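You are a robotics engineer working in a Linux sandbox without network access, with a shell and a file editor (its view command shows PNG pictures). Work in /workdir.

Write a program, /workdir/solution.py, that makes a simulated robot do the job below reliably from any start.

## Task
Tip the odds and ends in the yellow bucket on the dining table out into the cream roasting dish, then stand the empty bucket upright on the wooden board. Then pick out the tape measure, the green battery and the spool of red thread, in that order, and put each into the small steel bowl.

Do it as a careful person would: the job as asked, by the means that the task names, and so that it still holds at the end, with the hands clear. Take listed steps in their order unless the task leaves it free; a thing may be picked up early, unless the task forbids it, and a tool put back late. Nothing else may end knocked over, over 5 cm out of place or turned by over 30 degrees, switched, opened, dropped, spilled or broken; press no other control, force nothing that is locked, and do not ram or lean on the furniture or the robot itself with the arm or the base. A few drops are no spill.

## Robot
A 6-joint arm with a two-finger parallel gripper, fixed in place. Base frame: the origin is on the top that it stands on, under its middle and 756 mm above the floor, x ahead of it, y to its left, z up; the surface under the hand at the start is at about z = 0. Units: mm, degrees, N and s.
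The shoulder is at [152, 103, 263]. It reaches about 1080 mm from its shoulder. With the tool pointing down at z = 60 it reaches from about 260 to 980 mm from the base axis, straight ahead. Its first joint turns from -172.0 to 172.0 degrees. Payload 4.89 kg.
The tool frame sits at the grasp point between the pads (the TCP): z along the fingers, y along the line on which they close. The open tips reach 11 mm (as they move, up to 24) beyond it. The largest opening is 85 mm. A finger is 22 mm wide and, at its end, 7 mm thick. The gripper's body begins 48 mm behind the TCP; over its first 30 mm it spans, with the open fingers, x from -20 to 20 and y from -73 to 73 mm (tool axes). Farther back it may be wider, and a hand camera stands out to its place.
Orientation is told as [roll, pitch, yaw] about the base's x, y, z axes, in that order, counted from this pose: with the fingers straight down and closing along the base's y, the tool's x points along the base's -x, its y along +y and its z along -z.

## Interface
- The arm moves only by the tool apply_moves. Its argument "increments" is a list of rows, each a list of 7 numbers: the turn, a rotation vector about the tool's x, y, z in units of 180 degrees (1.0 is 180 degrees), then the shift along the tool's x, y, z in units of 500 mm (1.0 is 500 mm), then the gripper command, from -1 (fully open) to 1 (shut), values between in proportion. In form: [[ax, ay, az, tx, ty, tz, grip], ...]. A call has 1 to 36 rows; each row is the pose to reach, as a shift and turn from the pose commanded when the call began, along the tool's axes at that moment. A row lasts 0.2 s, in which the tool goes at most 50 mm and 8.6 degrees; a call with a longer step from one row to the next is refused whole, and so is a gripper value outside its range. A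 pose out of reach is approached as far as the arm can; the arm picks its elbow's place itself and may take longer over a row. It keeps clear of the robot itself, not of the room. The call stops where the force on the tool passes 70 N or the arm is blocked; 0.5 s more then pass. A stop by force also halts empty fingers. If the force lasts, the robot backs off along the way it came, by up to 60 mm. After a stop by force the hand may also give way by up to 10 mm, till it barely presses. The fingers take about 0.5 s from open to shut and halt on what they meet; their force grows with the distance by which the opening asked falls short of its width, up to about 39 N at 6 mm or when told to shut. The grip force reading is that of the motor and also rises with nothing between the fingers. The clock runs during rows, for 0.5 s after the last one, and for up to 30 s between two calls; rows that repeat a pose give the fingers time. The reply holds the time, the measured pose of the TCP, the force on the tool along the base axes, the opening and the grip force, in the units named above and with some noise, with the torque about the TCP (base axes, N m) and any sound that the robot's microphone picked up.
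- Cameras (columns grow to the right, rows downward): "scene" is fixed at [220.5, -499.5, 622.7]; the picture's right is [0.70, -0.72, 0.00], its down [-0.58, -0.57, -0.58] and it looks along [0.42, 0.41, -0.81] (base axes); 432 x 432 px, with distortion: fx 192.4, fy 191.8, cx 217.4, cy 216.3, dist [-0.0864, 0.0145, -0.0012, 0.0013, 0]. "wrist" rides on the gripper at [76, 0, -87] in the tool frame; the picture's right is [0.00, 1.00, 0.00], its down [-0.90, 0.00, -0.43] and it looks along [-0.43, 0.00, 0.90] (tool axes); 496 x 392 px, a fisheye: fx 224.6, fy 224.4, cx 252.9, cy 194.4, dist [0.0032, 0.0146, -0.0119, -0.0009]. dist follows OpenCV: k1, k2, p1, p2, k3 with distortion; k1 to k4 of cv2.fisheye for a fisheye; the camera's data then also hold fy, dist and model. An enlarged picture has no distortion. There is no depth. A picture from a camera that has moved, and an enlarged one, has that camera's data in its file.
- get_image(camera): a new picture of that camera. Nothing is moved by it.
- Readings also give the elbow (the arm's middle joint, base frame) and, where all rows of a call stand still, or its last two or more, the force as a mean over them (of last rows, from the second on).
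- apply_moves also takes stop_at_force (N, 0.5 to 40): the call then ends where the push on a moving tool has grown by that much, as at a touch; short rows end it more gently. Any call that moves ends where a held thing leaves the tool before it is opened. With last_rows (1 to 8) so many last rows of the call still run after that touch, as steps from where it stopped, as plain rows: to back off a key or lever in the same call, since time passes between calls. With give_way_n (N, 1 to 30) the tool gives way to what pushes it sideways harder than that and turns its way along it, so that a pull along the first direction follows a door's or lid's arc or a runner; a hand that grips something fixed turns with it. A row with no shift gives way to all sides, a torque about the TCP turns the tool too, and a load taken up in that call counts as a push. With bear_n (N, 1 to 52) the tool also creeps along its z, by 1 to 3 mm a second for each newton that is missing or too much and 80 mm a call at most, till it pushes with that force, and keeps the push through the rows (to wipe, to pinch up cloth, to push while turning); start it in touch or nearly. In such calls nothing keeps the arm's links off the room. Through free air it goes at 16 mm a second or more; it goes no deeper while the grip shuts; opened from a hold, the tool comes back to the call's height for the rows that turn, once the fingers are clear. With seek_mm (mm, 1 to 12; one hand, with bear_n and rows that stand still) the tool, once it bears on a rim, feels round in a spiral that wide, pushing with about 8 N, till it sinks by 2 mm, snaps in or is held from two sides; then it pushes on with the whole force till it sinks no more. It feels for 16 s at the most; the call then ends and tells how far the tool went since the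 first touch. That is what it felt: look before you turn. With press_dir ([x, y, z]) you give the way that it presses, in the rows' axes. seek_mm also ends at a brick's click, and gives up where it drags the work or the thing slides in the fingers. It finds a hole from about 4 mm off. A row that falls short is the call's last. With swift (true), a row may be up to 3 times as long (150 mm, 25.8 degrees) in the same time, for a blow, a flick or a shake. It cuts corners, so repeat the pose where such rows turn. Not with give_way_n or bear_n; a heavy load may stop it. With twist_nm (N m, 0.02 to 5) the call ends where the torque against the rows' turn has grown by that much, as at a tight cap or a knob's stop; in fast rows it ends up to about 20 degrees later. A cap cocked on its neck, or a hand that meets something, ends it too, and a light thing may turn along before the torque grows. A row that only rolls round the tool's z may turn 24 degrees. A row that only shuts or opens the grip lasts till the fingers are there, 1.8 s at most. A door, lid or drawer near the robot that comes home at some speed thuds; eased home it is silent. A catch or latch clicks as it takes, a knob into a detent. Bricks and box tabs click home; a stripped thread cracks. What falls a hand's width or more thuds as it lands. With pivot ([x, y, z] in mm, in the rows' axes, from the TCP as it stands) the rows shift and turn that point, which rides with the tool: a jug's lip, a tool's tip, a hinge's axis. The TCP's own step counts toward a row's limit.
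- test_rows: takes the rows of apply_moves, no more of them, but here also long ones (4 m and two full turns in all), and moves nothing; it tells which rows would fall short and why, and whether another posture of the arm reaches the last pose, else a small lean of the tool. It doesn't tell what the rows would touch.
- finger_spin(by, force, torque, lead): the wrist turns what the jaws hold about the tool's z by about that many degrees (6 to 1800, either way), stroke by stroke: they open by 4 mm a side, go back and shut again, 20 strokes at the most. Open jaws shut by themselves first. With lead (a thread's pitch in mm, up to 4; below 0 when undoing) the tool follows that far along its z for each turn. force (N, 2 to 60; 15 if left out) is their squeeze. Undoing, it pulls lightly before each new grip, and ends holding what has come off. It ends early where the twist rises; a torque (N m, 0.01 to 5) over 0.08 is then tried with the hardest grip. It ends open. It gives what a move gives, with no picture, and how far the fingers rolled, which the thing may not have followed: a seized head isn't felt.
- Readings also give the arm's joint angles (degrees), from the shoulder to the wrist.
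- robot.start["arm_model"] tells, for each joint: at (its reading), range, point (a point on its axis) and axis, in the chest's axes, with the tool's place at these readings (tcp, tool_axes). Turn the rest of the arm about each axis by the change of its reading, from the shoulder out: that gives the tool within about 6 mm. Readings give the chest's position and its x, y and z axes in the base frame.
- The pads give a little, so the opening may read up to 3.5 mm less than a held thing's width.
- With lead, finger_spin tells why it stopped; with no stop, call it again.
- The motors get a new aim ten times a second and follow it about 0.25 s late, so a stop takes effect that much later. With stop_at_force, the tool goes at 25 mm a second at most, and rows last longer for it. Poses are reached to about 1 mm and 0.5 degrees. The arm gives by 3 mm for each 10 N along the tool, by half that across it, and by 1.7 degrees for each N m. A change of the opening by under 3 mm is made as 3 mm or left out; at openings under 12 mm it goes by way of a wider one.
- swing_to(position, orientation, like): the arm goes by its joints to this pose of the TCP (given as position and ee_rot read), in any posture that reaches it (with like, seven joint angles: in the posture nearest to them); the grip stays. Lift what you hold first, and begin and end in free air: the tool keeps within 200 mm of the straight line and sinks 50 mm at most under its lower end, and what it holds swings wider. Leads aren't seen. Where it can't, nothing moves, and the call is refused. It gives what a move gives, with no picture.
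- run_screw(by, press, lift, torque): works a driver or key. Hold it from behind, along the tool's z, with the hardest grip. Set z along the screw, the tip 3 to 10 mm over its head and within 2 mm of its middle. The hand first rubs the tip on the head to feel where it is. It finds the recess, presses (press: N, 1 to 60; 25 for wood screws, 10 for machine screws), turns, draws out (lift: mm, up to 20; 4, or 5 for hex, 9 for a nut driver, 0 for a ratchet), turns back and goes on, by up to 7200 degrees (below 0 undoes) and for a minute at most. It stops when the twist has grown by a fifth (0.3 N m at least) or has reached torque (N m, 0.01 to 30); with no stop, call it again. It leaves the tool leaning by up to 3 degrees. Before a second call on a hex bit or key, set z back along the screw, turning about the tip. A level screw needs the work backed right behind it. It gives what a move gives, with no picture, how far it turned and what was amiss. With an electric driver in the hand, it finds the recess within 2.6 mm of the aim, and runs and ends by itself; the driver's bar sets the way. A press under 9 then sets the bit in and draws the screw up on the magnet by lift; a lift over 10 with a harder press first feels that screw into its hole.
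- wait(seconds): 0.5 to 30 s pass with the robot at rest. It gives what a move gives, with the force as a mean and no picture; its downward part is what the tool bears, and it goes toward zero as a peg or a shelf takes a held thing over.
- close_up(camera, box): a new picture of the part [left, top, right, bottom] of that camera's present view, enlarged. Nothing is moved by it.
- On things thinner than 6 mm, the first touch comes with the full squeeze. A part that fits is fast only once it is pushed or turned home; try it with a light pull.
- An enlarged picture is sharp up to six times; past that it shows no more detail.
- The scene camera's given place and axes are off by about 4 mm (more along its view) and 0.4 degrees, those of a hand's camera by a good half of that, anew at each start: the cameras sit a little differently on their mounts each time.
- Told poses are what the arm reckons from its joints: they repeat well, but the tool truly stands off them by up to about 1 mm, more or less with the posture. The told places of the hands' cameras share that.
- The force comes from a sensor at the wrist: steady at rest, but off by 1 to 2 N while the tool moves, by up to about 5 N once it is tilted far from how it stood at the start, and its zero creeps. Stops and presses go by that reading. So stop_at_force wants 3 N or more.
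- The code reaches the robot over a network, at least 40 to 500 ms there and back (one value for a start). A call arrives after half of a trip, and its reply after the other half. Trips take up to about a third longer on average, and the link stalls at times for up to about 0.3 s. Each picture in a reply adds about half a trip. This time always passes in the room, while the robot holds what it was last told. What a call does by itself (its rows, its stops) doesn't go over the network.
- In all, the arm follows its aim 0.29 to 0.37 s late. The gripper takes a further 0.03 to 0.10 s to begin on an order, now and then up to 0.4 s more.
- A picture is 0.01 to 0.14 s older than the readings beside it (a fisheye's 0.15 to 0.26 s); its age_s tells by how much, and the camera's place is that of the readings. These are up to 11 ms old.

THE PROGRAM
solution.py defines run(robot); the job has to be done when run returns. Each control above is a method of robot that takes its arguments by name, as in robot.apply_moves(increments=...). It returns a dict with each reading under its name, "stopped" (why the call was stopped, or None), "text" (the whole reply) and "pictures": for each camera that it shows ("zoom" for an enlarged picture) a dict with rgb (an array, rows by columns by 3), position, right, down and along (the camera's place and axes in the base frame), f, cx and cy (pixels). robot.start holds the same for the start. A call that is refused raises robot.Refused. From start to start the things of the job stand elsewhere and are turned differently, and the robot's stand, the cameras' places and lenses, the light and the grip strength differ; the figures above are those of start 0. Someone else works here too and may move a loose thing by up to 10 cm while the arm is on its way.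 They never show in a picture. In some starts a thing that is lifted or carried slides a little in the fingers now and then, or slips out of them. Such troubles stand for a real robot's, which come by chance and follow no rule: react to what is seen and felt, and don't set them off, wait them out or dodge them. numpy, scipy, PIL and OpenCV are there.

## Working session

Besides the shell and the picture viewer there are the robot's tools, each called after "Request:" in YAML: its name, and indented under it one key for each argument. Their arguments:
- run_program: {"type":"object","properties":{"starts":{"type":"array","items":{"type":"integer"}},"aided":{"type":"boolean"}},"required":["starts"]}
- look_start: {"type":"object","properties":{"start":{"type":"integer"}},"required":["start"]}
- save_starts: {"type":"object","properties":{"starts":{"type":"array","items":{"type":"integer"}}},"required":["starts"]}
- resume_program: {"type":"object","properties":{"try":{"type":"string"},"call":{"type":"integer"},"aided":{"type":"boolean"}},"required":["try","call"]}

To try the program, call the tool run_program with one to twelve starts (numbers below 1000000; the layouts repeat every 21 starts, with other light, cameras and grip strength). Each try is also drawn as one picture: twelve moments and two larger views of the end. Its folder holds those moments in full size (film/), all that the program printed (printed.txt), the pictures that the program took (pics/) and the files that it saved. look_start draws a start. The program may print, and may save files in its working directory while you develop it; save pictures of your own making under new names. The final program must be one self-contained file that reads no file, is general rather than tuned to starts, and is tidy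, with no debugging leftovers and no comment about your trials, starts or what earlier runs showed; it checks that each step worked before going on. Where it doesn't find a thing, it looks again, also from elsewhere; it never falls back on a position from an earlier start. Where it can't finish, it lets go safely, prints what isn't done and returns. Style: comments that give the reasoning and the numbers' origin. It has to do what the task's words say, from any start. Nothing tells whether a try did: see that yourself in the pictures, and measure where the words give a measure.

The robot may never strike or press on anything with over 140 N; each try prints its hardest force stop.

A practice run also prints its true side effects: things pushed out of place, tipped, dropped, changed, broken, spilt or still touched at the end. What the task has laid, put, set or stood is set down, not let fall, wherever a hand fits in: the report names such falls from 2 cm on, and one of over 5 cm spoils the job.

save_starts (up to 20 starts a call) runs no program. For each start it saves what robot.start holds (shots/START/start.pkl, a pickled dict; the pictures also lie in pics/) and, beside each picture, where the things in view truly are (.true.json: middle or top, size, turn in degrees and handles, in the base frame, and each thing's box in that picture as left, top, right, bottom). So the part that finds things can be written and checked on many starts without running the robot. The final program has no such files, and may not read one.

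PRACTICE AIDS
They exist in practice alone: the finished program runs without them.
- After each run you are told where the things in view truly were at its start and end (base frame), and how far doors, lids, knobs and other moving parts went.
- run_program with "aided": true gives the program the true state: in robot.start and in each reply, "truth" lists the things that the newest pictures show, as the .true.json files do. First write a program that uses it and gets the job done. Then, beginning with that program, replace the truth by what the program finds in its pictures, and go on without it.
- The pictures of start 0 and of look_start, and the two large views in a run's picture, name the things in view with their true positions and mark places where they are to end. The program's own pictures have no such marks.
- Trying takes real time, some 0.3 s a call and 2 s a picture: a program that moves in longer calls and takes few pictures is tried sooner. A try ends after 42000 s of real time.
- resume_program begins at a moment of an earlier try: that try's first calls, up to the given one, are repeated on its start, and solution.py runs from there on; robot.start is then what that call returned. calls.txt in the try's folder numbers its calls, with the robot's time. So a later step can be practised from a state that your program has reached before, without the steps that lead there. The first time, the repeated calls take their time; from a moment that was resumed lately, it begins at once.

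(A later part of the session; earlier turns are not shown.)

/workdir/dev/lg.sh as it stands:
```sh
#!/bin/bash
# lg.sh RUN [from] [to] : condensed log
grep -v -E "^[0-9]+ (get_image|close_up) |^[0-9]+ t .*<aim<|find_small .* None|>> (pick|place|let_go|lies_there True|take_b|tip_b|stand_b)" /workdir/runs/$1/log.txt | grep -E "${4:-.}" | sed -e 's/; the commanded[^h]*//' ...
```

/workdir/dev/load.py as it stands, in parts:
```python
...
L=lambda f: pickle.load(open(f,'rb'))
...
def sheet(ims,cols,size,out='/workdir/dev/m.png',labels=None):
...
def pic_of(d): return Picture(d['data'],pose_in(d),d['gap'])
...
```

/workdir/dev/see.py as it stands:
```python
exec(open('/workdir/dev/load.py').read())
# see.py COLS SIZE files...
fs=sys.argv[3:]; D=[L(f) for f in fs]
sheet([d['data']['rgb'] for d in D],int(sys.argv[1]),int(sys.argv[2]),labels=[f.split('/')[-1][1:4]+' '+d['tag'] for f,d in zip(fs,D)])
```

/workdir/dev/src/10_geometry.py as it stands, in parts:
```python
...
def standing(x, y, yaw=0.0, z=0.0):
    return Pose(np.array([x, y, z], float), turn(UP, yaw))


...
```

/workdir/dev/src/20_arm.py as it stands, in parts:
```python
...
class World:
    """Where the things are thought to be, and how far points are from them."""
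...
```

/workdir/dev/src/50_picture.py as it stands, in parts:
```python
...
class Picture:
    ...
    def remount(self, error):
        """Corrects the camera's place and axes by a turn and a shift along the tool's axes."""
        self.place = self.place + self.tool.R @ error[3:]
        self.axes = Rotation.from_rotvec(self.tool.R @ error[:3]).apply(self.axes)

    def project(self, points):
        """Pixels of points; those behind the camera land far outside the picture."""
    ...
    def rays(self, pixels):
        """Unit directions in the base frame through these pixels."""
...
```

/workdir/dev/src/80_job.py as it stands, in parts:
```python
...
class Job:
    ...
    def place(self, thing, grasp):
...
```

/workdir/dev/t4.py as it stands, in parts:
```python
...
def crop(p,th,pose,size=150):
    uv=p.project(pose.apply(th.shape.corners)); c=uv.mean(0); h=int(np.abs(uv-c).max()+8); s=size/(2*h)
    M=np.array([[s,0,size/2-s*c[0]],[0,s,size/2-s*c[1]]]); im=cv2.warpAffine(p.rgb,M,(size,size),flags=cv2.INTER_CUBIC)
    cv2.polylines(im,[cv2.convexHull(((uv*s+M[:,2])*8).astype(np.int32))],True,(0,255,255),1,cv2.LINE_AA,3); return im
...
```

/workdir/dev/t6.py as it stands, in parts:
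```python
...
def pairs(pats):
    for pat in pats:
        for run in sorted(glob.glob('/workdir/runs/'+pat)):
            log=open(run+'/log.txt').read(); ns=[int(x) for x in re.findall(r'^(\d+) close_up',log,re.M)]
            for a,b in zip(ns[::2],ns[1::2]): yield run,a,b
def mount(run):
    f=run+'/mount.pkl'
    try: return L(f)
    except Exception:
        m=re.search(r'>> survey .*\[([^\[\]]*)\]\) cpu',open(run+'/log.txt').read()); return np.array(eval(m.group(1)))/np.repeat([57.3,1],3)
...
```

```bash
cd /workdir; dev/lg.sh 016_start4 1 400 | awk '/battery/{f=1} f' | head -110
```

```text
  find_small battery ([768.0, -493.0, 12.0], (0.93), (0.97))
  >> locate ['battery [768, -493, 12] yaw -59 tilt 90 err [2, 2, 0]']
  >> choose_grasp ('cost 8 open 30 width 14 lean 0 z 31.0', [0.0, 0.0, 19.0])
111 t 216.1 follow<go<pick rows 9 p [768.1, -492.9, 115.7] F [0.3, 0.1, 0.2] gap 29.5 0.1
114 t 221.9 feel<pick rows 23 p [767.8, -492.9, 31.0] F [0.3, 0.2, 0.0] gap 29.5 0.0
115 t 223.6 set_fingers<pick rows 3 p [767.8, -492.9, 31.1] F [0.4, 0.2, 0.4] gap 14.0 19.8
117 t 226.7 follow<shift<pick rows 11 p [767.8, -492.7, 130.9] F [-0.1, 0.0, -0.5] gap 14.0 20.4
  release cost 27 tcp z 42.8 lean 10 thing r 28 z 24 tilt 99 room 17
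119 t 231.8 follow<go<place rows 17 p [827.5, -411.3, 126.5] F [0.0, 0.3, -0.3] gap 14.0 19.8
121 t 236.2 follow<go<place rows 17 p [887.4, -332.1, 122.8] F [-0.2, 0.1, -0.1] gap 14.0 19.7
  >> sight ((0.6), 'bowl [897, -308, 0] yaw 0 tilt 0 err [1, 1]')
124 t 238.9 follow<place rows 7 p [887.9, -331.5, 92.1] F [-3.3, -1.7, 6.8] gap 14.0 19.9
126 t 241.5 feel<place rows 28 p [887.3, -330.0, 78.1] F [0.4, 0.4, -0.4] gap 13.6 20.0 STOP stopped in row 9: TOUCH
128 t 244.1 follow<shift<place rows 8 p [887.3, -329.7, 128.1] F [0.1, 0.6, -0.2] gap 13.6 19.5
  >> sight ((9.7), 'bowl [905, -302, 0] yaw 0 tilt 0 err [1, 2]')
  release cost 27 tcp z 41.5 lean 18 thing r 28 z 23 tilt 104 room 43
133 t 252.7 follow<go<place rows 14 p [911.5, -323.9, 121.5] F [0.7, 0.2, -0.9] gap 13.6 19.6
  >> sight ((0.5), 'bowl [905, -302, 0] yaw 0 tilt 0 err [1, 2]')
136 t 255.3 follow<place rows 7 p [911.7, -325.8, 92.7] F [2.1, -0.7, 9.5] gap 13.6 19.5
138 t 256.9 feel<place rows 29 p [911.2, -325.6, 90.9] F [0.2, -0.2, -0.1] gap 13.6 20.0 STOP stopped in row 4: TOUCH
140 t 259.4 follow<shift<place rows 8 p [911.8, -324.6, 141.2] F [0.7, 0.4, -1.1] gap 13.6 20.2
  >> sight ((0.8), 'bowl [904, -302, 0] yaw 0 tilt 0 err [0, 2]')
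  release cost 28 tcp z 43.8 lean 10 thing r 28 z 25 tilt 100 room 21
147 t 278.2 follow<go<place rows 26 p [898.2, -285.5, 289.1] F [0.6, 0.6, 0.0] gap 13.6 20.4
149 t 284.4 follow<go<place rows 26 p [913.6, -325.6, 124.4] F [0.8, 0.2, -0.3] gap 13.6 20.0
  >> sight ((1.2), 'bowl [905, -302, 0] yaw 0 tilt 0 err [1, 2]')
152 t 287.1 follow<place rows 7 p [915.9, -325.2, 93.2] F [2.0, -0.3, 7.3] gap 13.6 19.7
154 t 288.7 feel<place rows 28 p [914.8, -324.8, 92.0] F [0.7, 0.3, 1.0] gap 13.6 19.8 STOP stopped in row 4: TOUCH
156 t 291.3 follow<shift<place rows 8 p [914.8, -324.1, 141.7] F [0.5, 0.6, -0.8] gap 13.6 19.5
  >> sight ((1.2), 'bowl [904, -302, 0] yaw 0 tilt 0 err [0, 2]')
  release cost 28 tcp z 43.8 lean 10 thing r 28 z 25 tilt 100 room 21
163 t 308.8 follow<go<place rows 24 p [916.9, -292.5, 219.3] F [0.3, 0.7, 0.0] gap 13.6 19.3
165 t 314.6 follow<go<place rows 24 p [912.3, -324.9, 123.4] F [0.7, 0.3, -0.2] gap 13.6 19.7
  >> sight ((0.9), 'bowl [905, -302, 0] yaw 0 tilt 0 err [1, 2]')
168 t 317.2 follow<place rows 7 p [915.4, -325.5, 92.7] F [1.4, 0.0, 6.3] gap 13.6 20.3
170 t 318.9 feel<place rows 27 p [914.8, -325.4, 91.8] F [0.7, 0.2, 0.8] gap 13.6 20.0 STOP stopped in row 4: TOUCH
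172 t 321.4 follow<shift<place rows 8 p [914.7, -324.8, 142.1] F [0.4, 0.4, -0.6] gap 13.6 19.4
  >> sight ((1.0), 'bowl [904, -302, 0] yaw 0 tilt 0 err [0, 2]')
  !! place Stopped("the battery can't be got into the bowl")
179 t 339.0 follow<let_go rows 27 p [917.5, -295.5, 188.7] F [0.5, 0.5, 0.0] gap 13.6 19.3
181 t 345.4 follow<let_go rows 27 p [912.6, -325.2, 128.7] F [0.7, 0.7, -0.8] gap 13.6 19.9
183 t 351.8 follow<let_go rows 27 p [916.5, -293.5, 219.5] F [0.5, 0.2, -0.2] gap 13.6 19.9
185 t 358.2 follow<let_go rows 27 p [920.5, -257.9, 156.6] F [0.7, 0.2, 0.3] gap 13.6 19.5
187 t 364.6 follow<let_go rows 27 p [918.4, -295.0, 188.7] F [0.4, 0.4, 0.2] gap 13.6 19.5
189 t 370.9 follow<let_go rows 27 p [911.9, -325.2, 133.7] F [0.5, 0.5, -0.5] gap 13.6 19.7
191 t 377.3 follow<let_go rows 27 p [900.5, -291.1, 294.2] F [0.3, 0.0, 0.1] gap 13.6 20.0
193 t 383.7 follow<let_go rows 27 p [893.0, -249.4, 285.6] F [0.4, 0.2, 0.1] gap 13.6 19.4
195 t 390.1 follow<let_go rows 27 p [918.3, -283.0, 218.1] F [0.5, 0.4, -0.3] gap 13.6 20.2
197 t 396.4 follow<let_go rows 27 p [913.1, -320.9, 249.0] F [0.9, 0.5, -1.2] gap 13.6 20.1
199 t 402.8 follow<let_go rows 27 p [881.0, -347.0, 172.6] F [0.2, -0.2, -0.6] gap 13.6 19.9
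201 t 409.3 follow<let_go rows 27 p [844.9, -387.3, 166.0] F [0.6, 0.4, -0.4] gap 13.6 20.0
203 t 415.7 follow<let_go rows 27 p [767.4, -493.6, 71.0] F [0.2, -0.5, -0.4] gap 13.6 19.6
205 t 419.5 feel<let_go rows 15 p [768.0, -493.0, 36.2] F [0.2, 0.0, 0.9] gap 13.6 19.6 STOP stopped in row 15: TOUCH
206 t 421.1 set_fingers<let_go rows 3 p [768.0, -493.0, 36.1] F [0.1, 0.2, 0.0] gap 21.6 0.0
208 t 424.1 follow<shift<let_go rows 10 p [768.1, -492.9, 135.9] F [0.5, 0.3, -0.3] gap 21.6 0.0
  >> sight ((0.6), 'dish [703, -457, 0] yaw 40 tilt 0 err [1, 2]')
  find_small battery ([768.0, -492.0, 12.0], (0.91), (0.98))
  >> locate ['battery [768, -492, 12] yaw -60 tilt 90 err [2, 2, 0]']
  >> choose_grasp ('cost 8 open 30 width 14 lean 0 z 31.0', [-0.0, 0.0, 19.0])
219 t 444.5 follow<go<pick rows 8 p [767.5, -492.6, 116.2] F [0.0, 0.0, -0.1] gap 29.5 0.1
222 t 450.4 feel<pick rows 23 p [767.7, -491.9, 30.6] F [0.2, -0.1, -0.1] gap 29.5 0.0
223 t 452.0 set_fingers<pick rows 3 p [767.6, -491.8, 30.7] F [0.4, -0.1, -0.3] gap 13.6 20.3
225 t 455.2 follow<shift<pick rows 11 p [767.9, -492.2, 130.7] F [0.5, -0.1, -0.5] gap 13.6 19.5
  release cost 28 tcp z 43.8 lean 10 thing r 28 z 25 tilt 100 room 21
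227 t 460.3 follow<go<place rows 17 p [840.6, -409.1, 127.7] F [0.2, -0.4, -1.0] gap 13.6 19.4
229 t 464.7 follow<go<place rows 17 p [913.3, -325.4, 123.2] F [0.5, 0.1, -0.4] gap 13.6 20.0
  >> sight ((1.2), 'bowl [905, -302, 0] yaw 0 tilt 0 err [1, 2]')
232 t 467.4 follow<place rows 7 p [916.2, -326.6, 100.6] F [2.3, -2.3, 17.1] gap 13.6 19.8
234 t 468.9 feel<place rows 31 p [916.2, -326.1, 100.6] F [0.7, -0.3, 1.8] gap 13.6 19.9 STOP stopped in row 4: TOUCH
236 t 471.5 follow<shift<place rows 8 p [915.7, -325.3, 149.5] F [0.5, 0.3, -0.7] gap 13.6 20.0
  >> sight ((0.2), 'bowl [905, -302, 0] yaw 0 tilt 0 err [1, 2]')
  release cost 27 tcp z 41.5 lean 18 thing r 28 z 23 tilt 104 room 43
241 t 479.5 follow<go<place rows 13 p [911.1, -323.9, 121.4] F [0.5, 0.3, -1.0] gap 13.6 19.7
  >> sight ((0.3), 'bowl [905, -302, 0] yaw 0 tilt 0 err [1, 2]')
244 t 482.1 follow<place rows 7 p [912.2, -325.2, 93.7] F [1.9, -1.4, 11.2] gap 13.6 19.6
246 t 484.0 feel<place rows 29 p [911.4, -324.3, 88.3] F [0.5, 0.6, -1.1] gap 13.6 19.7 STOP stopped in row 5: TOUCH
247 t 485.6 set_fingers<place rows 3 p [910.7, -323.9, 88.5] F [0.8, 0.8, -0.5] gap 23.7 0.1
249 t 488.4 follow<shift<withdraw<place rows 9 p [890.8, -307.5, 169.6] F [0.8, 0.3, -1.2] gap 23.7 0.0
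  >> sight ((1.4), 'bowl [903, -302, 0] yaw 0 tilt 0 err [-1, 2]')
  find_small tape measure ([901.0, -272.0, 34.0], (0.77), (0.92))
  find_small battery ([895.0, -322.0, 18.0], (0.8), (0.52))
  >> locate ['battery [895, -322, 18] yaw 86 tilt 90 err [-5, -1, 6]', 'tape measure [901, -272, 34] yaw -111 tilt 90 err [3, 19, -6]']
  >> sight ((0.2), 'dish [703, -457, 0] yaw 40 tilt 0 err [1, 2]')
  find_small spool ([645.0, -433.0, 20.0], (0.94), (0.99))
  >> locate ['spool [645, -433, 20] yaw -76 tilt 90 err [0, 2, 0]']
  >> choose_grasp ('cost 6 open 56 width 40 lean 0 z 33.7', [0.0, 0.0, 14.0])
271 t 531.1 follow<go<pick rows 12 p [645.4, -432.8, 119.6] F [0.8, 0.5, -0.3] gap 56.4 0.1
274 t 537.0 feel<pick rows 23 p [645.1, -433.6, 33.6] F [0.5, 0.0, 0.0] gap 56.4 0.0
275 t 538.6 set_fingers<pick rows 3 p [645.2, -433.6, 33.7] F [0.2, 0.3, -0.2] gap 40.0 19.9
277 t 541.8 follow<shift<pick rows 11 p [645.0, -433.2, 133.0] F [0.5, -0.1, -0.6] gap 40.0 19.5
  release cost 41 tcp z 53.3 lean 0 thing r 28 z 40 tilt 90 room 29
279 t 546.9 follow<go<place rows 17 p [764.3, -377.5, 133.2] F [0.4, 0.2, -0.5] gap 40.0 19.2
281 t 551.2 follow<go<place rows 17 p [883.4, -321.9, 133.3] F [0.1, 0.3, -0.5] gap 40.0 19.7
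  >> sight ((1.1), 'bowl [904, -303, 0] yaw 0 tilt 0 err [0, 1]')
284 t 553.9 follow<place rows 7 p [884.2, -323.0, 98.5] F [0.3, 0.3, -0.3] gap 40.0 20.1
286 t 555.8 feel<place rows 26 p [884.7, -323.6, 94.1] F [0.2, 0.3, -0.4] gap 40.0 19.5 STOP stopped in row 6: TOUCH
288 t 558.4 follow<shift<place rows 8 p [884.1, -323.5, 144.2] F [0.7, 0.3, -0.4] gap 40.0 20.5
  >> sight ((1.2), 'bowl [903, -302, 0] yaw 0 tilt 0 err [-1, 2]')
  release cost 41 tcp z 53.3 lean 0 thing r 28 z 40 tilt 90 room 29
293 t 567.8 follow<go<place rows 16 p [883.9, -322.8, 132.5] F [0.4, 0.6, -0.3] gap 40.0 19.2
  >> sight ((0.9), 'bowl [904, -303, 0] yaw 0 tilt 0 err [0, 1]')
296 t 570.5 follow<place rows 7 p [884.1, -321.8, 98.6] F [0.2, 0.2, 0.0] gap 40.0 19.5
298 t 576.6 feel<place rows 26 p [884.1, -322.3, 50.2] F [0.4, 0.2, -0.2] gap 40.0 19.9
299 t 578.3 set_fingers<place rows 3 p [884.1, -322.3, 50.3] F [0.5, 0.4, -0.1] gap 50.0 0.1
301 t 581.0 follow<shift<withdraw<place rows 9 p [884.8, -322.4, 135.2] F [0.2, 0.7, -0.5] gap 50.0 0.0
  >> sight ((0.2), 'bowl [904, -303, 0] yaw 0 tilt 0 err [0, 0]')
  find_small tape measure ([905.0, -263.0, 40.0], (0.79), (1.0))
  find_small spool ([884.0, -325.0, 29.0], (0.9), (0.93))
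  find_small battery ([899.0, -322.0, 24.0], (0.79), (0.27))
  >> locate ['spool [884, -325, 29] yaw 30 tilt 98 err [1, 0, 2]', 'tape measure [905, -263, 40] yaw -150 tilt 146 err [5, 25, 1]', 'battery [899, -322, 24] yaw 83 tilt 106 err [-2, -4, 12]']
```

View /workdir/runs/016_start4/film.png

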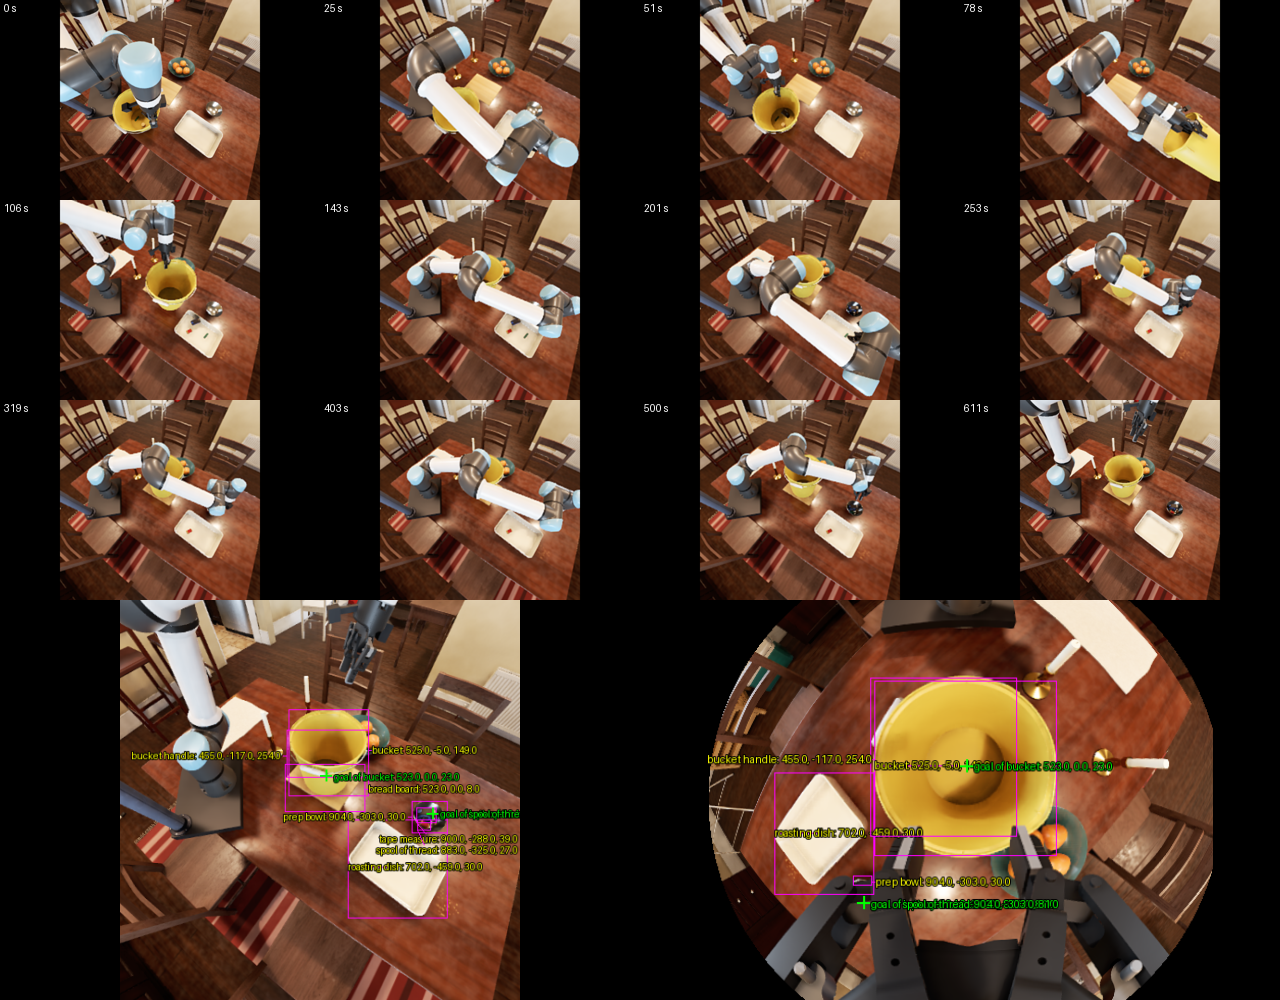

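```bash
cd /workdir && dev/lg.sh 016_start4 1 400 'locate|choose|release|place|pick|make' | head -16; grep close_up runs/016_start4/log.txt | cut -c1-4 | tr '\n' ' '; F=$(grep close_up runs/016_start4/log.txt | head -4 | awk '{printf "runs/016_start4/p%03d.pkl ",$1}'); G=$(grep close_up runs/016_start4/log.txt | tail -6 | awk '{printf "runs/016_start4/p%03d.pkl ",$1}' | cut -d' ' -f1,2,5,6); python3 dev/see.py 4 300 $F $G
```

```text
  >> locate ['tape measure [708, -377, 40] yaw 50 tilt 90 err [0, 1, 1]', 'spool [646, -434, 20] yaw 105 tilt 90 err [1, 1, 0]']
  >> choose_grasp ('cost 6 open 48 width 32 lean 0 z 54.6', [0.0, 0.0, 15.0])
75 t 146.8 follow<go<pick rows 14 p [707.6, -377.3, 139.5] F [0.1, 0.4, 0.2] gap 48.0 0.1
78 t 152.7 feel<pick rows 23 p [707.6, -376.8, 54.6] F [-0.1, 0.4, 0.4] gap 48.0 0.0
79 t 155.0 set_fingers<pick rows 3 p [707.6, -376.7, 54.8] F [0.2, 0.5, 1.1] gap 32.1 19.9
81 t 158.1 follow<shift<pick rows 11 p [707.6, -377.0, 154.8] F [0.0, 0.4, -2.4] gap 32.1 19.7
  release cost 38 tcp z 50.4 lean 10 thing r 8 z 36 tilt 90 room 56
83 t 162.6 follow<go<place rows 15 p [892.0, -297.2, 130.6] F [0.3, 0.8, -2.9] gap 32.1 19.7
86 t 165.4 follow<place rows 7 p [889.5, -299.6, 94.5] F [0.4, 0.2, -2.9] gap 32.1 19.6
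88 t 170.6 feel<place rows 25 p [889.7, -299.5, 59.6] F [0.7, 0.0, -2.0] gap 32.1 19.6 STOP stopped in row 22: TOUCH
89 t 172.0 set_fingers<place rows 3 p [889.6, -299.5, 59.5] F [0.5, 0.4, -0.2] gap 42.8 0.1
91 t 174.8 follow<shift<withdraw<place rows 9 p [875.2, -294.7, 142.9] F [0.2, 0.3, -0.8] gap 42.8 0.1
  >> locate ['tape measure [899, -272, 45] yaw -59 tilt 149 err [3, 32, 6]']
  >> locate ['battery [768, -493, 12] yaw -59 tilt 90 err [2, 2, 0]']
  >> choose_grasp ('cost 8 open 30 width 14 lean 0 z 31.0', [0.0, 0.0, 19.0])
111 t 216.1 follow<go<pick rows 9 p [768.1, -492.9, 115.7] F [0.3, 0.1, 0.2] gap 29.5 0.1
70 c 73 c 97 c 100  106  109  214  217  257  260  266  269  309  312  
```

View /workdir/dev/m.png

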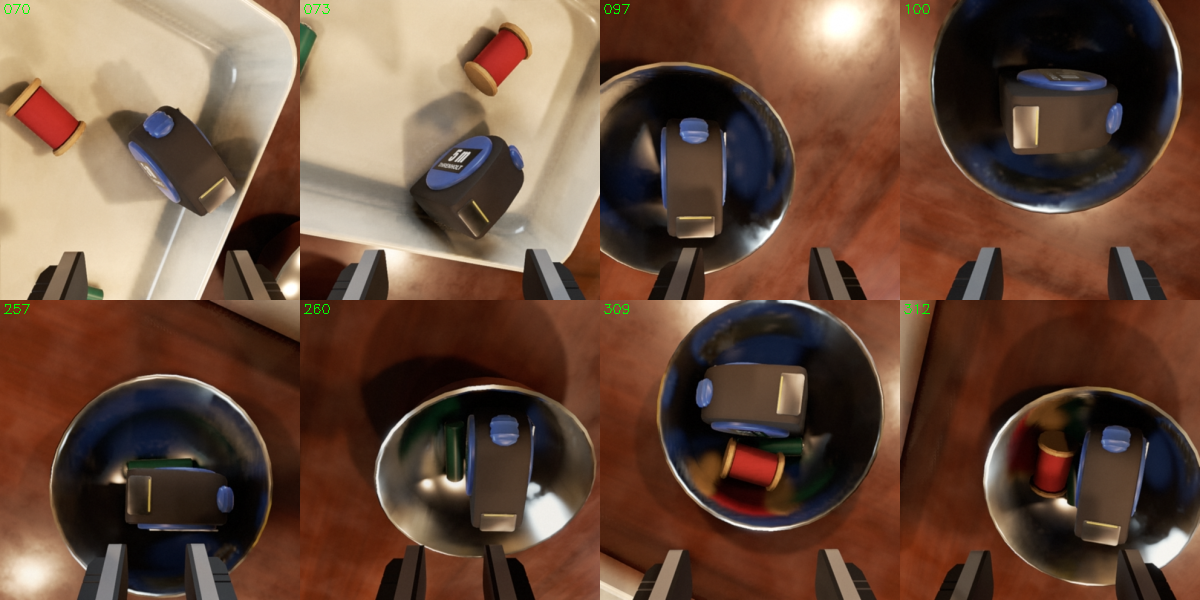

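```bash
cd /workdir && dev/lg.sh 016_start3 1 400 'locate|choose|release|!!|make|set_fingers<pick|STOP' | cut -c1-190 | head -50
```

```text
54 t 106.2 feel<stand_bucket rows 26 p [254.9, -587.8, 243.8] F [-0.6, 0.1, -2.0] gap 14.1 21.6 STOP stopped in row 23: TOUCH
  >> locate ['tape measure [482, 25, 21] yaw -112 tilt 0 err [1, 0, 0]', 'spool [526, -6, 51] yaw 145 tilt 19 err [0, -1, 0]']
  >> choose_grasp ('cost 13 open 78 width 70 lean 8 z 30.4', [-12.0, -0.0, 11.0])
75 t 142.5 set_fingers<pick rows 3 p [469.0, 30.0, 30.4] F [0.3, 0.0, 1.3] gap 72.0 21.9
  release cost 31 tcp z 41.3 lean 0 thing r 8 z 30 tilt 8 room 79
  >> locate ['tape measure [352, -188, 27] yaw 109 tilt 0 err [1, -2, 0]']
  >> locate ['battery [626, 76, 12] yaw 23 tilt 90 err [0, 1, 0]', 'spool [524, 3, 25] yaw -42 tilt 0 err [-1, 0, 0]']
  >> choose_grasp None
107 t 194.4 follow<go<make_room rows 9 p [617.8, 81.9, 113.0] F [0.2, -0.4, 0.5] gap 0.0 17.2
109 t 200.4 feel<make_room rows 27 p [617.9, 81.9, 42.0] F [-0.6, -0.5, 1.4] gap 0.0 16.9 STOP stopped in row 26: TOUCH
110 t 204.1 make_room rows 15 p [602.7, 93.8, 42.0] F [2.0, -1.3, 4.7] gap 0.0 17.1
112 t 206.6 follow<shift<make_room rows 8 p [601.6, 94.1, 110.0] F [-0.5, -0.7, 0.5] gap 0.0 17.5
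  >> make_room 
141 t 244.1 follow<go<sweep<likely_spots<locate rows 12 p [573.7, 186.1, 524.3] F [0.0, 0.5, -0.7] gap 0.0 17.5
144 t 247.8 follow<go<sweep<likely_spots<locate rows 13 p [596.7, -95.0, 524.4] F [0.9, 0.0, -0.6] gap 0.0 17.3
147 t 251.5 follow<go<sweep<likely_spots<locate rows 13 p [478.2, -350.8, 523.2] F [0.5, 0.0, -1.4] gap 0.0 17.3
150 t 255.2 follow<go<sweep<likely_spots<locate rows 13 p [246.2, -512.9, 524.8] F [0.4, 0.0, -1.1] gap 0.0 17.4
153 t 260.2 follow<go<sweep<likely_spots<locate rows 9 p [339.7, -599.5, 491.7] F [0.2, -0.1, 1.2] gap 0.0 17.7
156 t 263.9 follow<go<sweep<likely_spots<locate rows 13 p [567.0, -425.3, 490.5] F [0.3, -1.2, 1.1] gap 0.0 17.3
159 t 267.7 follow<go<sweep<likely_spots<locate rows 13 p [698.8, -171.4, 491.8] F [-0.3, -1.2, 0.8] gap 0.0 17.6
162 t 271.4 follow<go<sweep<likely_spots<locate rows 13 p [711.3, 115.4, 490.8] F [0.0, -0.8, 0.5] gap 0.0 17.7
  >> locate ['battery [1184, -214, 17] yaw 25 tilt 117 err [573, -301, 5]', 'spool [1087, -181, 20] yaw -57 tilt 75 err [562, -184, -5]']
  >> choose_grasp None
  !! make_room Stopped("the battery can't be got at")
  >> locate ['battery [610, 88, 12] yaw 21 tilt 90 err [-1, 1, 0]']
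  >> choose_grasp ('cost 11 open 61 width 49 lean 8 z 29.2', [0.0, 0.0, 17.0])
189 t 321.2 set_fingers<pick rows 3 p [607.7, 86.4, 29.2] F [0.3, -0.9, 0.2] gap 49.3 21.8
  release cost 48 tcp z 64.7 lean 0 thing r 28 z 47 tilt 90 room 59
198 t 338.1 feel<place rows 25 p [338.1, -156.2, 71.2] F [0.0, -1.0, 0.9] gap 49.3 21.8 STOP stopped in row 22: TOUCH
  >> locate ['battery [332, -153, 36] yaw -2 tilt 26 err [-3, -4, 12]', 'tape measure [350, -187, 27] yaw -151 tilt 0 err [-1, 0, 0]']
  >> locate ['spool [524, 2, 25] yaw -21 tilt 0 err [-1, -1, 0]']
  >> choose_grasp ('cost 8 open 46 width 30 lean 0 z 39.7', [-4.0, 0.0, 15.0])
237 t 406.4 set_fingers<pick rows 3 p [524.0, 6.5, 39.9] F [0.0, -0.7, 0.1] gap 29.1 21.4
  release cost 63 tcp z 77.7 lean 0 thing r 28 z 63 tilt 0 room 69
246 t 422.1 feel<place rows 26 p [327.2, -198.1, 81.8] F [0.4, -0.5, 1.1] gap 28.8 21.4 STOP stopped in row 23: TOUCH
  >> locate ['spool [440, -174, 22] yaw 67 tilt 9 err [110, 32, -41]', 'tape measure [352, -187, 27] yaw 107 tilt 0 err [1, 0, 0]', 'battery [336, -149, 24] yaw 123 tilt 75 err [1, 0, 0]']
  >> choose_grasp ('cost 10 open 49 width 30 lean 8 z 36.7', [0.0, 0.0, 15.0])
288 t 495.1 set_fingers<pick rows 3 p [441.5, -173.5, 35.9] F [0.1, -0.2, -0.2] gap 0.0 17.6
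  !! pick Blocked("the fingers haven't closed on the spool")
  >> locate ['spool [336, -203, 26] yaw -8 tilt 90 err [6, 3, -37]', 'tape measure [354, -187, 27] yaw 109 tilt 0 err [3, 0, 0]', 'battery [335, -150, 37] yaw 100 tilt 114 err [0, -1, 13]']
```

```bash
cd /workdir && grep -n -E "get_image|close_up|find_small|>> (locate|sight)" runs/016_start3/log.txt | awk -F: '$1>100' | cut -d: -f2- | cut -c1-110 | sed -n '1,200p' | awk '/^11[3-9] |^12/{f=1} f' | head -32; echo ...; grep -E "get_image|close_up|find_small|>> (locate|sight)" runs/016_start3/log.txt | awk '/^25[0-9] /{f=1} f' | cut -c1-110| head -40
```

```text
115 get_image  look_at<views_into<likely_spots<locate<g<transfer
  >> sight (np.float64(0.7), 'dish [486, 79, 0] yaw 100 tilt 0 err [-1, -1]') cpu 0.1
118 get_image  views_into<likely_spots<locate<g<transfer
121 get_image  views_into<likely_spots<locate<g<transfer
124 get_image  look_at<views_into<likely_spots<locate<g<transfer
  >> sight (np.float64(0.0), 'bowl [349, -182, 0] yaw 0 tilt 0 err [0, 0]') cpu 0.0
127 get_image  views_into<likely_spots<locate<g<transfer
130 get_image  views_into<likely_spots<locate<g<transfer
133 get_image  likely_spots<locate<g<transfer
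136 get_image  likely_spots<locate<g<transfer
139 get_image  likely_spots<locate<g<transfer
  find_small battery ([71.0, -572.0, 24.0], np.float64(0.81), np.float64(0.21))
142 get_image  sweep<likely_spots<locate<g<transfer
145 get_image  sweep<likely_spots<locate<g<transfer
148 get_image  sweep<likely_spots<locate<g<transfer
151 get_image  sweep<likely_spots<locate<g<transfer
  find_small battery ([1028.0, -246.0, 7.0], np.float64(0.9), np.float64(0.2))
154 get_image  sweep<likely_spots<locate<g<transfer
157 get_image  sweep<likely_spots<locate<g<transfer
160 get_image  sweep<likely_spots<locate<g<transfer
163 get_image  sweep<likely_spots<locate<g<transfer
  find_small battery ([1171.0, -207.0, 20.0], np.float64(0.87), np.float64(0.27))
166 close_up  close_up<locate<g<transfer
171 close_up  close_up<locate<g<transfer
  find_small tape measure None
  find_small spool ([1087.0, -181.0, 20.0], np.float64(0.91), np.float64(0.33))
  find_small battery ([1184.0, -214.0, 17.0], np.float64(0.96), np.float64(0.67))
  >> locate ['battery [1184, -214, 17] yaw 25 tilt 117 err [573, -301, 5]', 'spool [1087, -181, 20] yaw -57 ti
177 get_image  look_at<views_into<likely_spots<locate<g<transfer
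  >> sight (np.float64(0.2), 'dish [486, 79, 0] yaw 100 tilt 0 err [-1, -1]') cpu 0.0
180 close_up  close_up<locate<g<transfer
183 close_up  close_up<locate<g<transfer
...
252 get_image  look_at<views_into<likely_spots<locate<g<transfer
  >> sight (np.float64(0.5), 'bowl [349, -181, 0] yaw 0 tilt 0 err [0, 1]') cpu 0.0
255 get_image  views_into<likely_spots<locate<g<transfer
258 get_image  views_into<likely_spots<locate<g<transfer
261 get_image  look_at<views_into<likely_spots<locate<g<transfer
  >> sight (np.float64(0.4), 'dish [486, 79, 0] yaw 100 tilt 0 err [-1, -1]') cpu 0.1
264 get_image  views_into<likely_spots<locate<g<transfer
267 get_image  views_into<likely_spots<locate<g<transfer
270 get_image  likely_spots<locate<g<transfer
273 get_image  likely_spots<locate<g<transfer
276 get_image  likely_spots<locate<g<transfer
  find_small spool ([344.0, -203.0, 33.0], np.float64(0.8), np.float64(0.33))
279 close_up  close_up<locate<g<transfer
282 close_up  close_up<locate<g<transfer
  find_small tape measure ([352.0, -187.0, 27.0], np.float64(0.81), np.float64(0.94))
  find_small spool ([440.0, -174.0, 22.0], np.float64(0.85), np.float64(0.79))
  find_small battery ([336.0, -149.0, 24.0], np.float64(0.71), np.float64(0.62))
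  >> locate ['spool [440, -174, 22] yaw 67 tilt 9 err [110, 32, -41]', 'tape measure [352, -187, 27] yaw 107 t
285 get_image  lies_there<g<pick<g<transfer
294 get_image  look_at<views_into<likely_spots<locate<g<transfer
  >> sight (np.float64(0.3), 'bowl [349, -181, 0] yaw 0 tilt 0 err [0, 1]') cpu 0.0
297 get_image  views_into<likely_spots<locate<g<transfer
300 get_image  views_into<likely_spots<locate<g<transfer
303 get_image  look_at<views_into<likely_spots<locate<g<transfer
  >> sight (np.float64(0.2), 'dish [486, 79, 0] yaw 100 tilt 0 err [-1, -1]') cpu 0.1
306 get_image  views_into<likely_spots<locate<g<transfer
309 get_image  views_into<likely_spots<locate<g<transfer
312 get_image  likely_spots<locate<g<transfer
315 get_image  likely_spots<locate<g<transfer
318 get_image  likely_spots<locate<g<transfer
  find_small spool ([308.0, -226.0, 31.0], np.float64(0.65), np.float64(0.59))
321 close_up  close_up<locate<g<transfer
324 close_up  close_up<locate<g<transfer
  find_small tape measure ([354.0, -187.0, 27.0], np.float64(0.82), np.float64(0.85))
  find_small spool ([336.0, -203.0, 26.0], np.float64(0.94), np.float64(0.36))
  find_small battery ([335.0, -150.0, 37.0], np.float64(0.77), np.float64(0.62))
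  >> locate ['spool [336, -203, 26] yaw -8 tilt 90 err [6, 3, -37]', 'tape measure [354, -187, 27] yaw 109 til
327 get_image  look_at_bucket<g<see_to_bucket
```

```bash
cd /workdir && R=runs/016_start3; python3 dev/see.py 4 340 $R/p115.pkl $R/p118.pkl $R/p177.pkl $R/p166.pkl $R/p252.pkl $R/p255.pkl $R/p258.pkl $R/p279.pkl $R/p282.pkl $R/p321.pkl $R/p324.pkl $R/p163.pkl
```

```text
(no output)
```

View /workdir/dev/m.png

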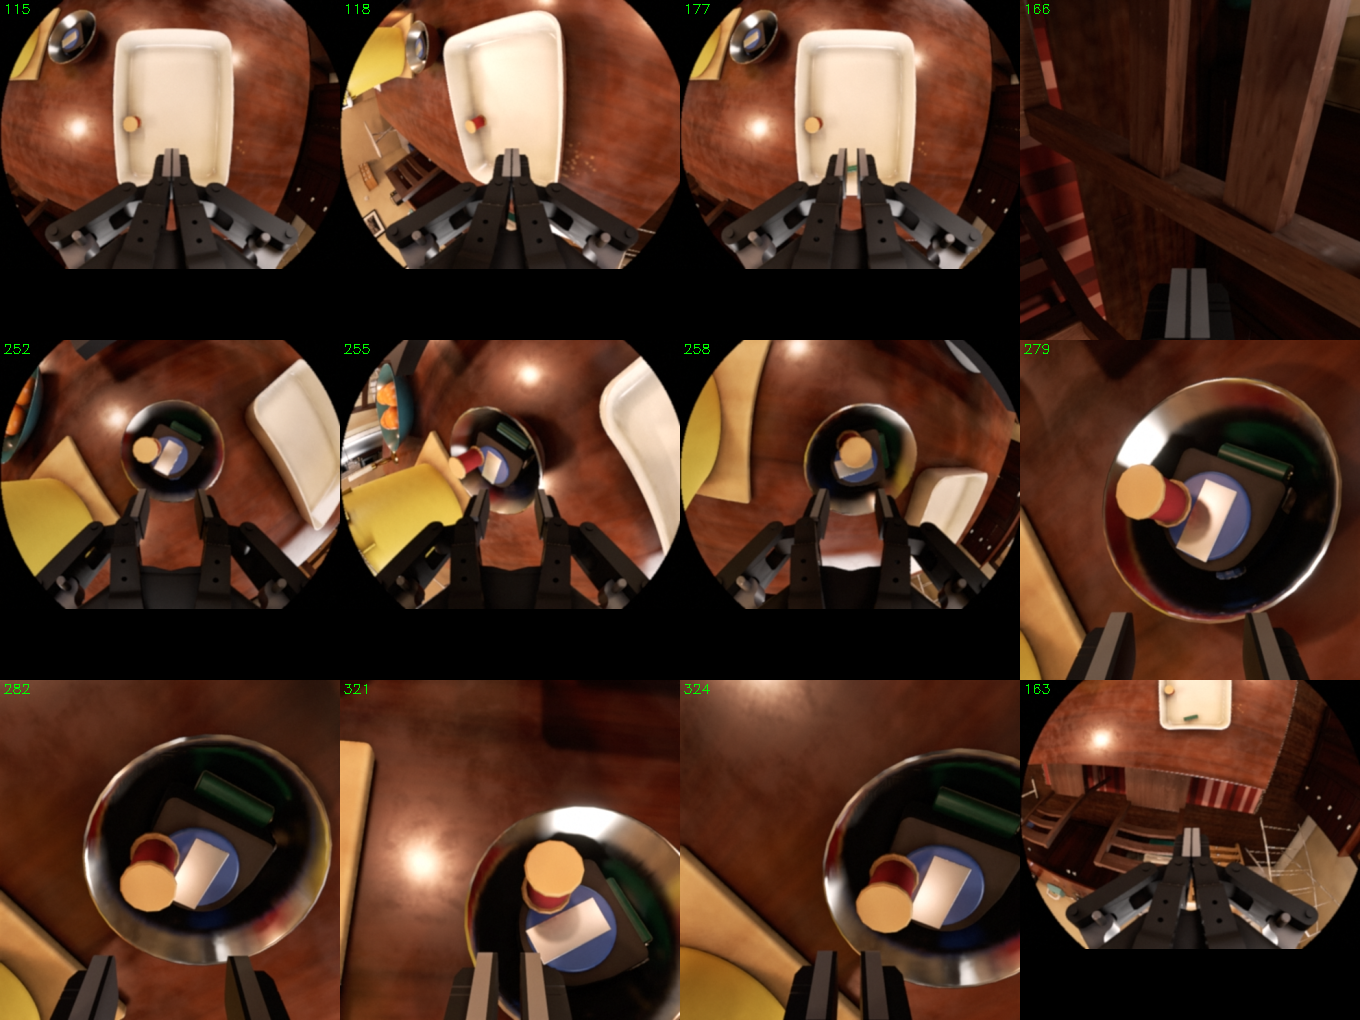

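```bash
cd /workdir && grep -o -i '"[^"]*goal[^"]*"' -r shots/0/pics/*.true.json start0/pics/*.json | sort | uniq -c | head; ls runs/016_start4 | grep -v pkl; python3 -c "
from PIL import Image
im=Image.open('runs/016_start4/film.png'); print(im.size); im.crop((780,880,1100,920)).resize((1280,160),Image.LANCZOS).save('dev/m.png')"; cat dev/t6.py
```

```text
calls.txt
film
film.png
log.txt
pics
printed.txt
solution.py
(1280, 1000)
exec(open('/workdir/dev/load.py').read())
from t4 import crop
import re, multiprocessing as mp
def pairs(pats):
    for pat in pats:
        for run in sorted(glob.glob('/workdir/runs/'+pat)):
            log=open(run+'/log.txt').read(); ns=[int(x) for x in re.findall(r'^(\d+) close_up',log,re.M)]
            for a,b in zip(ns[::2],ns[1::2]): yield run,a,b
def mount(run):
    f=run+'/mount.pkl'
    try: return L(f)
    except Exception:
        m=re.search(r'>> survey .*\[([^\[\]]*)\]\) cpu',open(run+'/log.txt').read()); return np.array(eval(m.group(1)))/np.repeat([57.3,1],3)
def one(x):
    run,a,b=x; D=[L(run+'/p%03d.pkl'%n) for n in (a,b)]; P=[pic_of(d) for d in D]; T=D[-1]['truth']; w=World()
    for p in P: p.remount(mount(run))
    tp=lambda n: standing(*T[n]['centre'][:2],T[n]['yaw']); w.dish,w.board,w.bowl=tp('roasting dish'),tp('bread board'),tp('prep bowl')
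    r=P[0].rays(np.array(P[0].rgb.shape[:2])/2); spot=P[0].place+r*(25-P[0].place[2])/r[2]
    F=find_all_small(P,w,spot,110); o=[]; ims=[]
    for th in SMALL_THINGS:
        f=F.get(th.name); tr=T[NM[th.name]]; near=np.hypot(*(spot-tr['centre'])[:2])<80
        if f is None:
            if near: o.append(th.name[:3]+' MISSED')
            continue
        e=f.pose.p-tr['centre']; bad=np.abs(e).max()>4.5 or not convincing(f)
        o.append('%s%s %s m%.2f s%.2f t%.0f'%('*' if bad else '',th.name[:3],e.round().astype(int),f.match,f.seen,tilt_of(f.pose)))
        if bad: ims.append((crop(P[1],th,f.pose),run.split('start')[1]+':%d'%a))
    return '%s:%d %s '%(run.split('start')[1],a,'B' if w.in_bowl(spot) else 'D' if w.in_dish(spot) else 'T')+' | '.join(o),ims
if __name__=='__main__':
    X=list(pairs([a for a in sys.argv[1:] if a!='all']))
    with mp.Pool(mp.cpu_count()) as pool: R=pool.map(one,X)
    for r,_ in R:
        if 'all' in sys.argv or '*' in r or 'MISS' in r: print(r)
    print(len(R),'pairs'); I=sum((i for _,i in R),[])
    if I: sheet([i for i,_ in I],9,150,labels=[l for _,l in I])
```

View /workdir/dev/m.png

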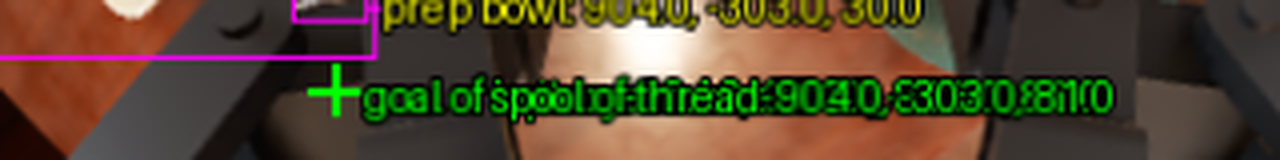

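```bash
cd /workdir && cat > dev/t2.py <<'E'
exec(open('/workdir/dev/t6.py').read().split("if __name__")[0])
def two(x):
    run,a,b=x; D=[L(run+'/p%03d.pkl'%n) for n in (a,b)]; P=[pic_of(d) for d in D]; T=D[-1]['truth']; w=World()
    for p in P: p.remount(mount(run))
    tp=lambda n: standing(*T[n]['centre'][:2],T[n]['yaw']); w.dish,w.board,w.bowl=tp('roasting dish'),tp('bread board'),tp('prep bowl')
    c=np.array(T['spool of thread']['centre'])
    r=P[0].rays(np.array(P[0].rgb.shape[:2])/2); spot=P[0].place+r*(25-P[0].place[2])/r[2]
    if np.hypot(*(spot-c)[:2])>70: return None
    ims=[]
    for p in P:
        uv=p.project(c); h=int(p.focal[0]*36/np.linalg.norm(c-p.place)); u,v=uv.astype(int)
        im=np.pad(p.rgb,((200,200),(200,200),(0,0)))[v+200-h:v+200+h,u+200-h:u+200+h]
        ims.append(cv2.resize(im,(100,100),interpolation=cv2.INTER_AREA))
    return run.split('start')[1]+':%d'%a,ims
X=list(pairs(['014*','015*','016*']))
with mp.Pool(2) as pool: R=[r for r in pool.map(two,X) if r]
pickle.dump(R,open('/tmp/spools.pkl','wb')); print(len(R))
R=R[:66]
sheet([r[1][0] for r in R],11,110,labels=[r[0] for r in R])
E
cd dev && OMP_NUM_THREADS=1 python3 t2.py
```

```text
Traceback (most recent call last):
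  File "/workdir/dev/t2.py", line 1, in <module>
    exec(open('/workdir/dev/t6.py').read().split("if __name__")[0])
    ~~~~^^^^^^^^^^^^^^^^^^^^^^^^^^^^^^^^^^^^^^^^^^^^^^^^^^^^^^^^^^^
  File "<string>", line 2, in <module>
  File "/workdir/dev/t4.py", line 2, in <module>
    CAL=L('dev/cal2.pkl'); ims=[]; lab=[]
  File "<string>", line 4, in <lambda>
FileNotFoundError: [Errno 2] No such file or directory: 'dev/cal2.pkl'
```

View /workdir/dev/m.png

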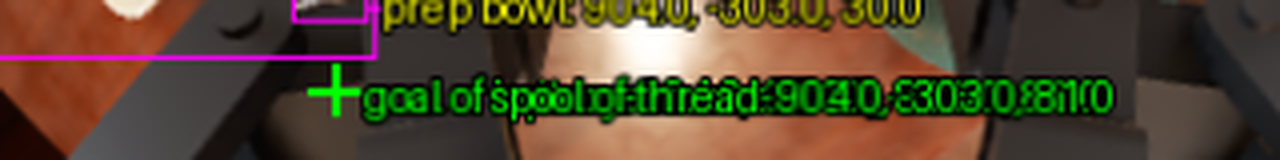

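```bash
cd /workdir && OMP_NUM_THREADS=1 python3 dev/t2.py
```

```text
37
```

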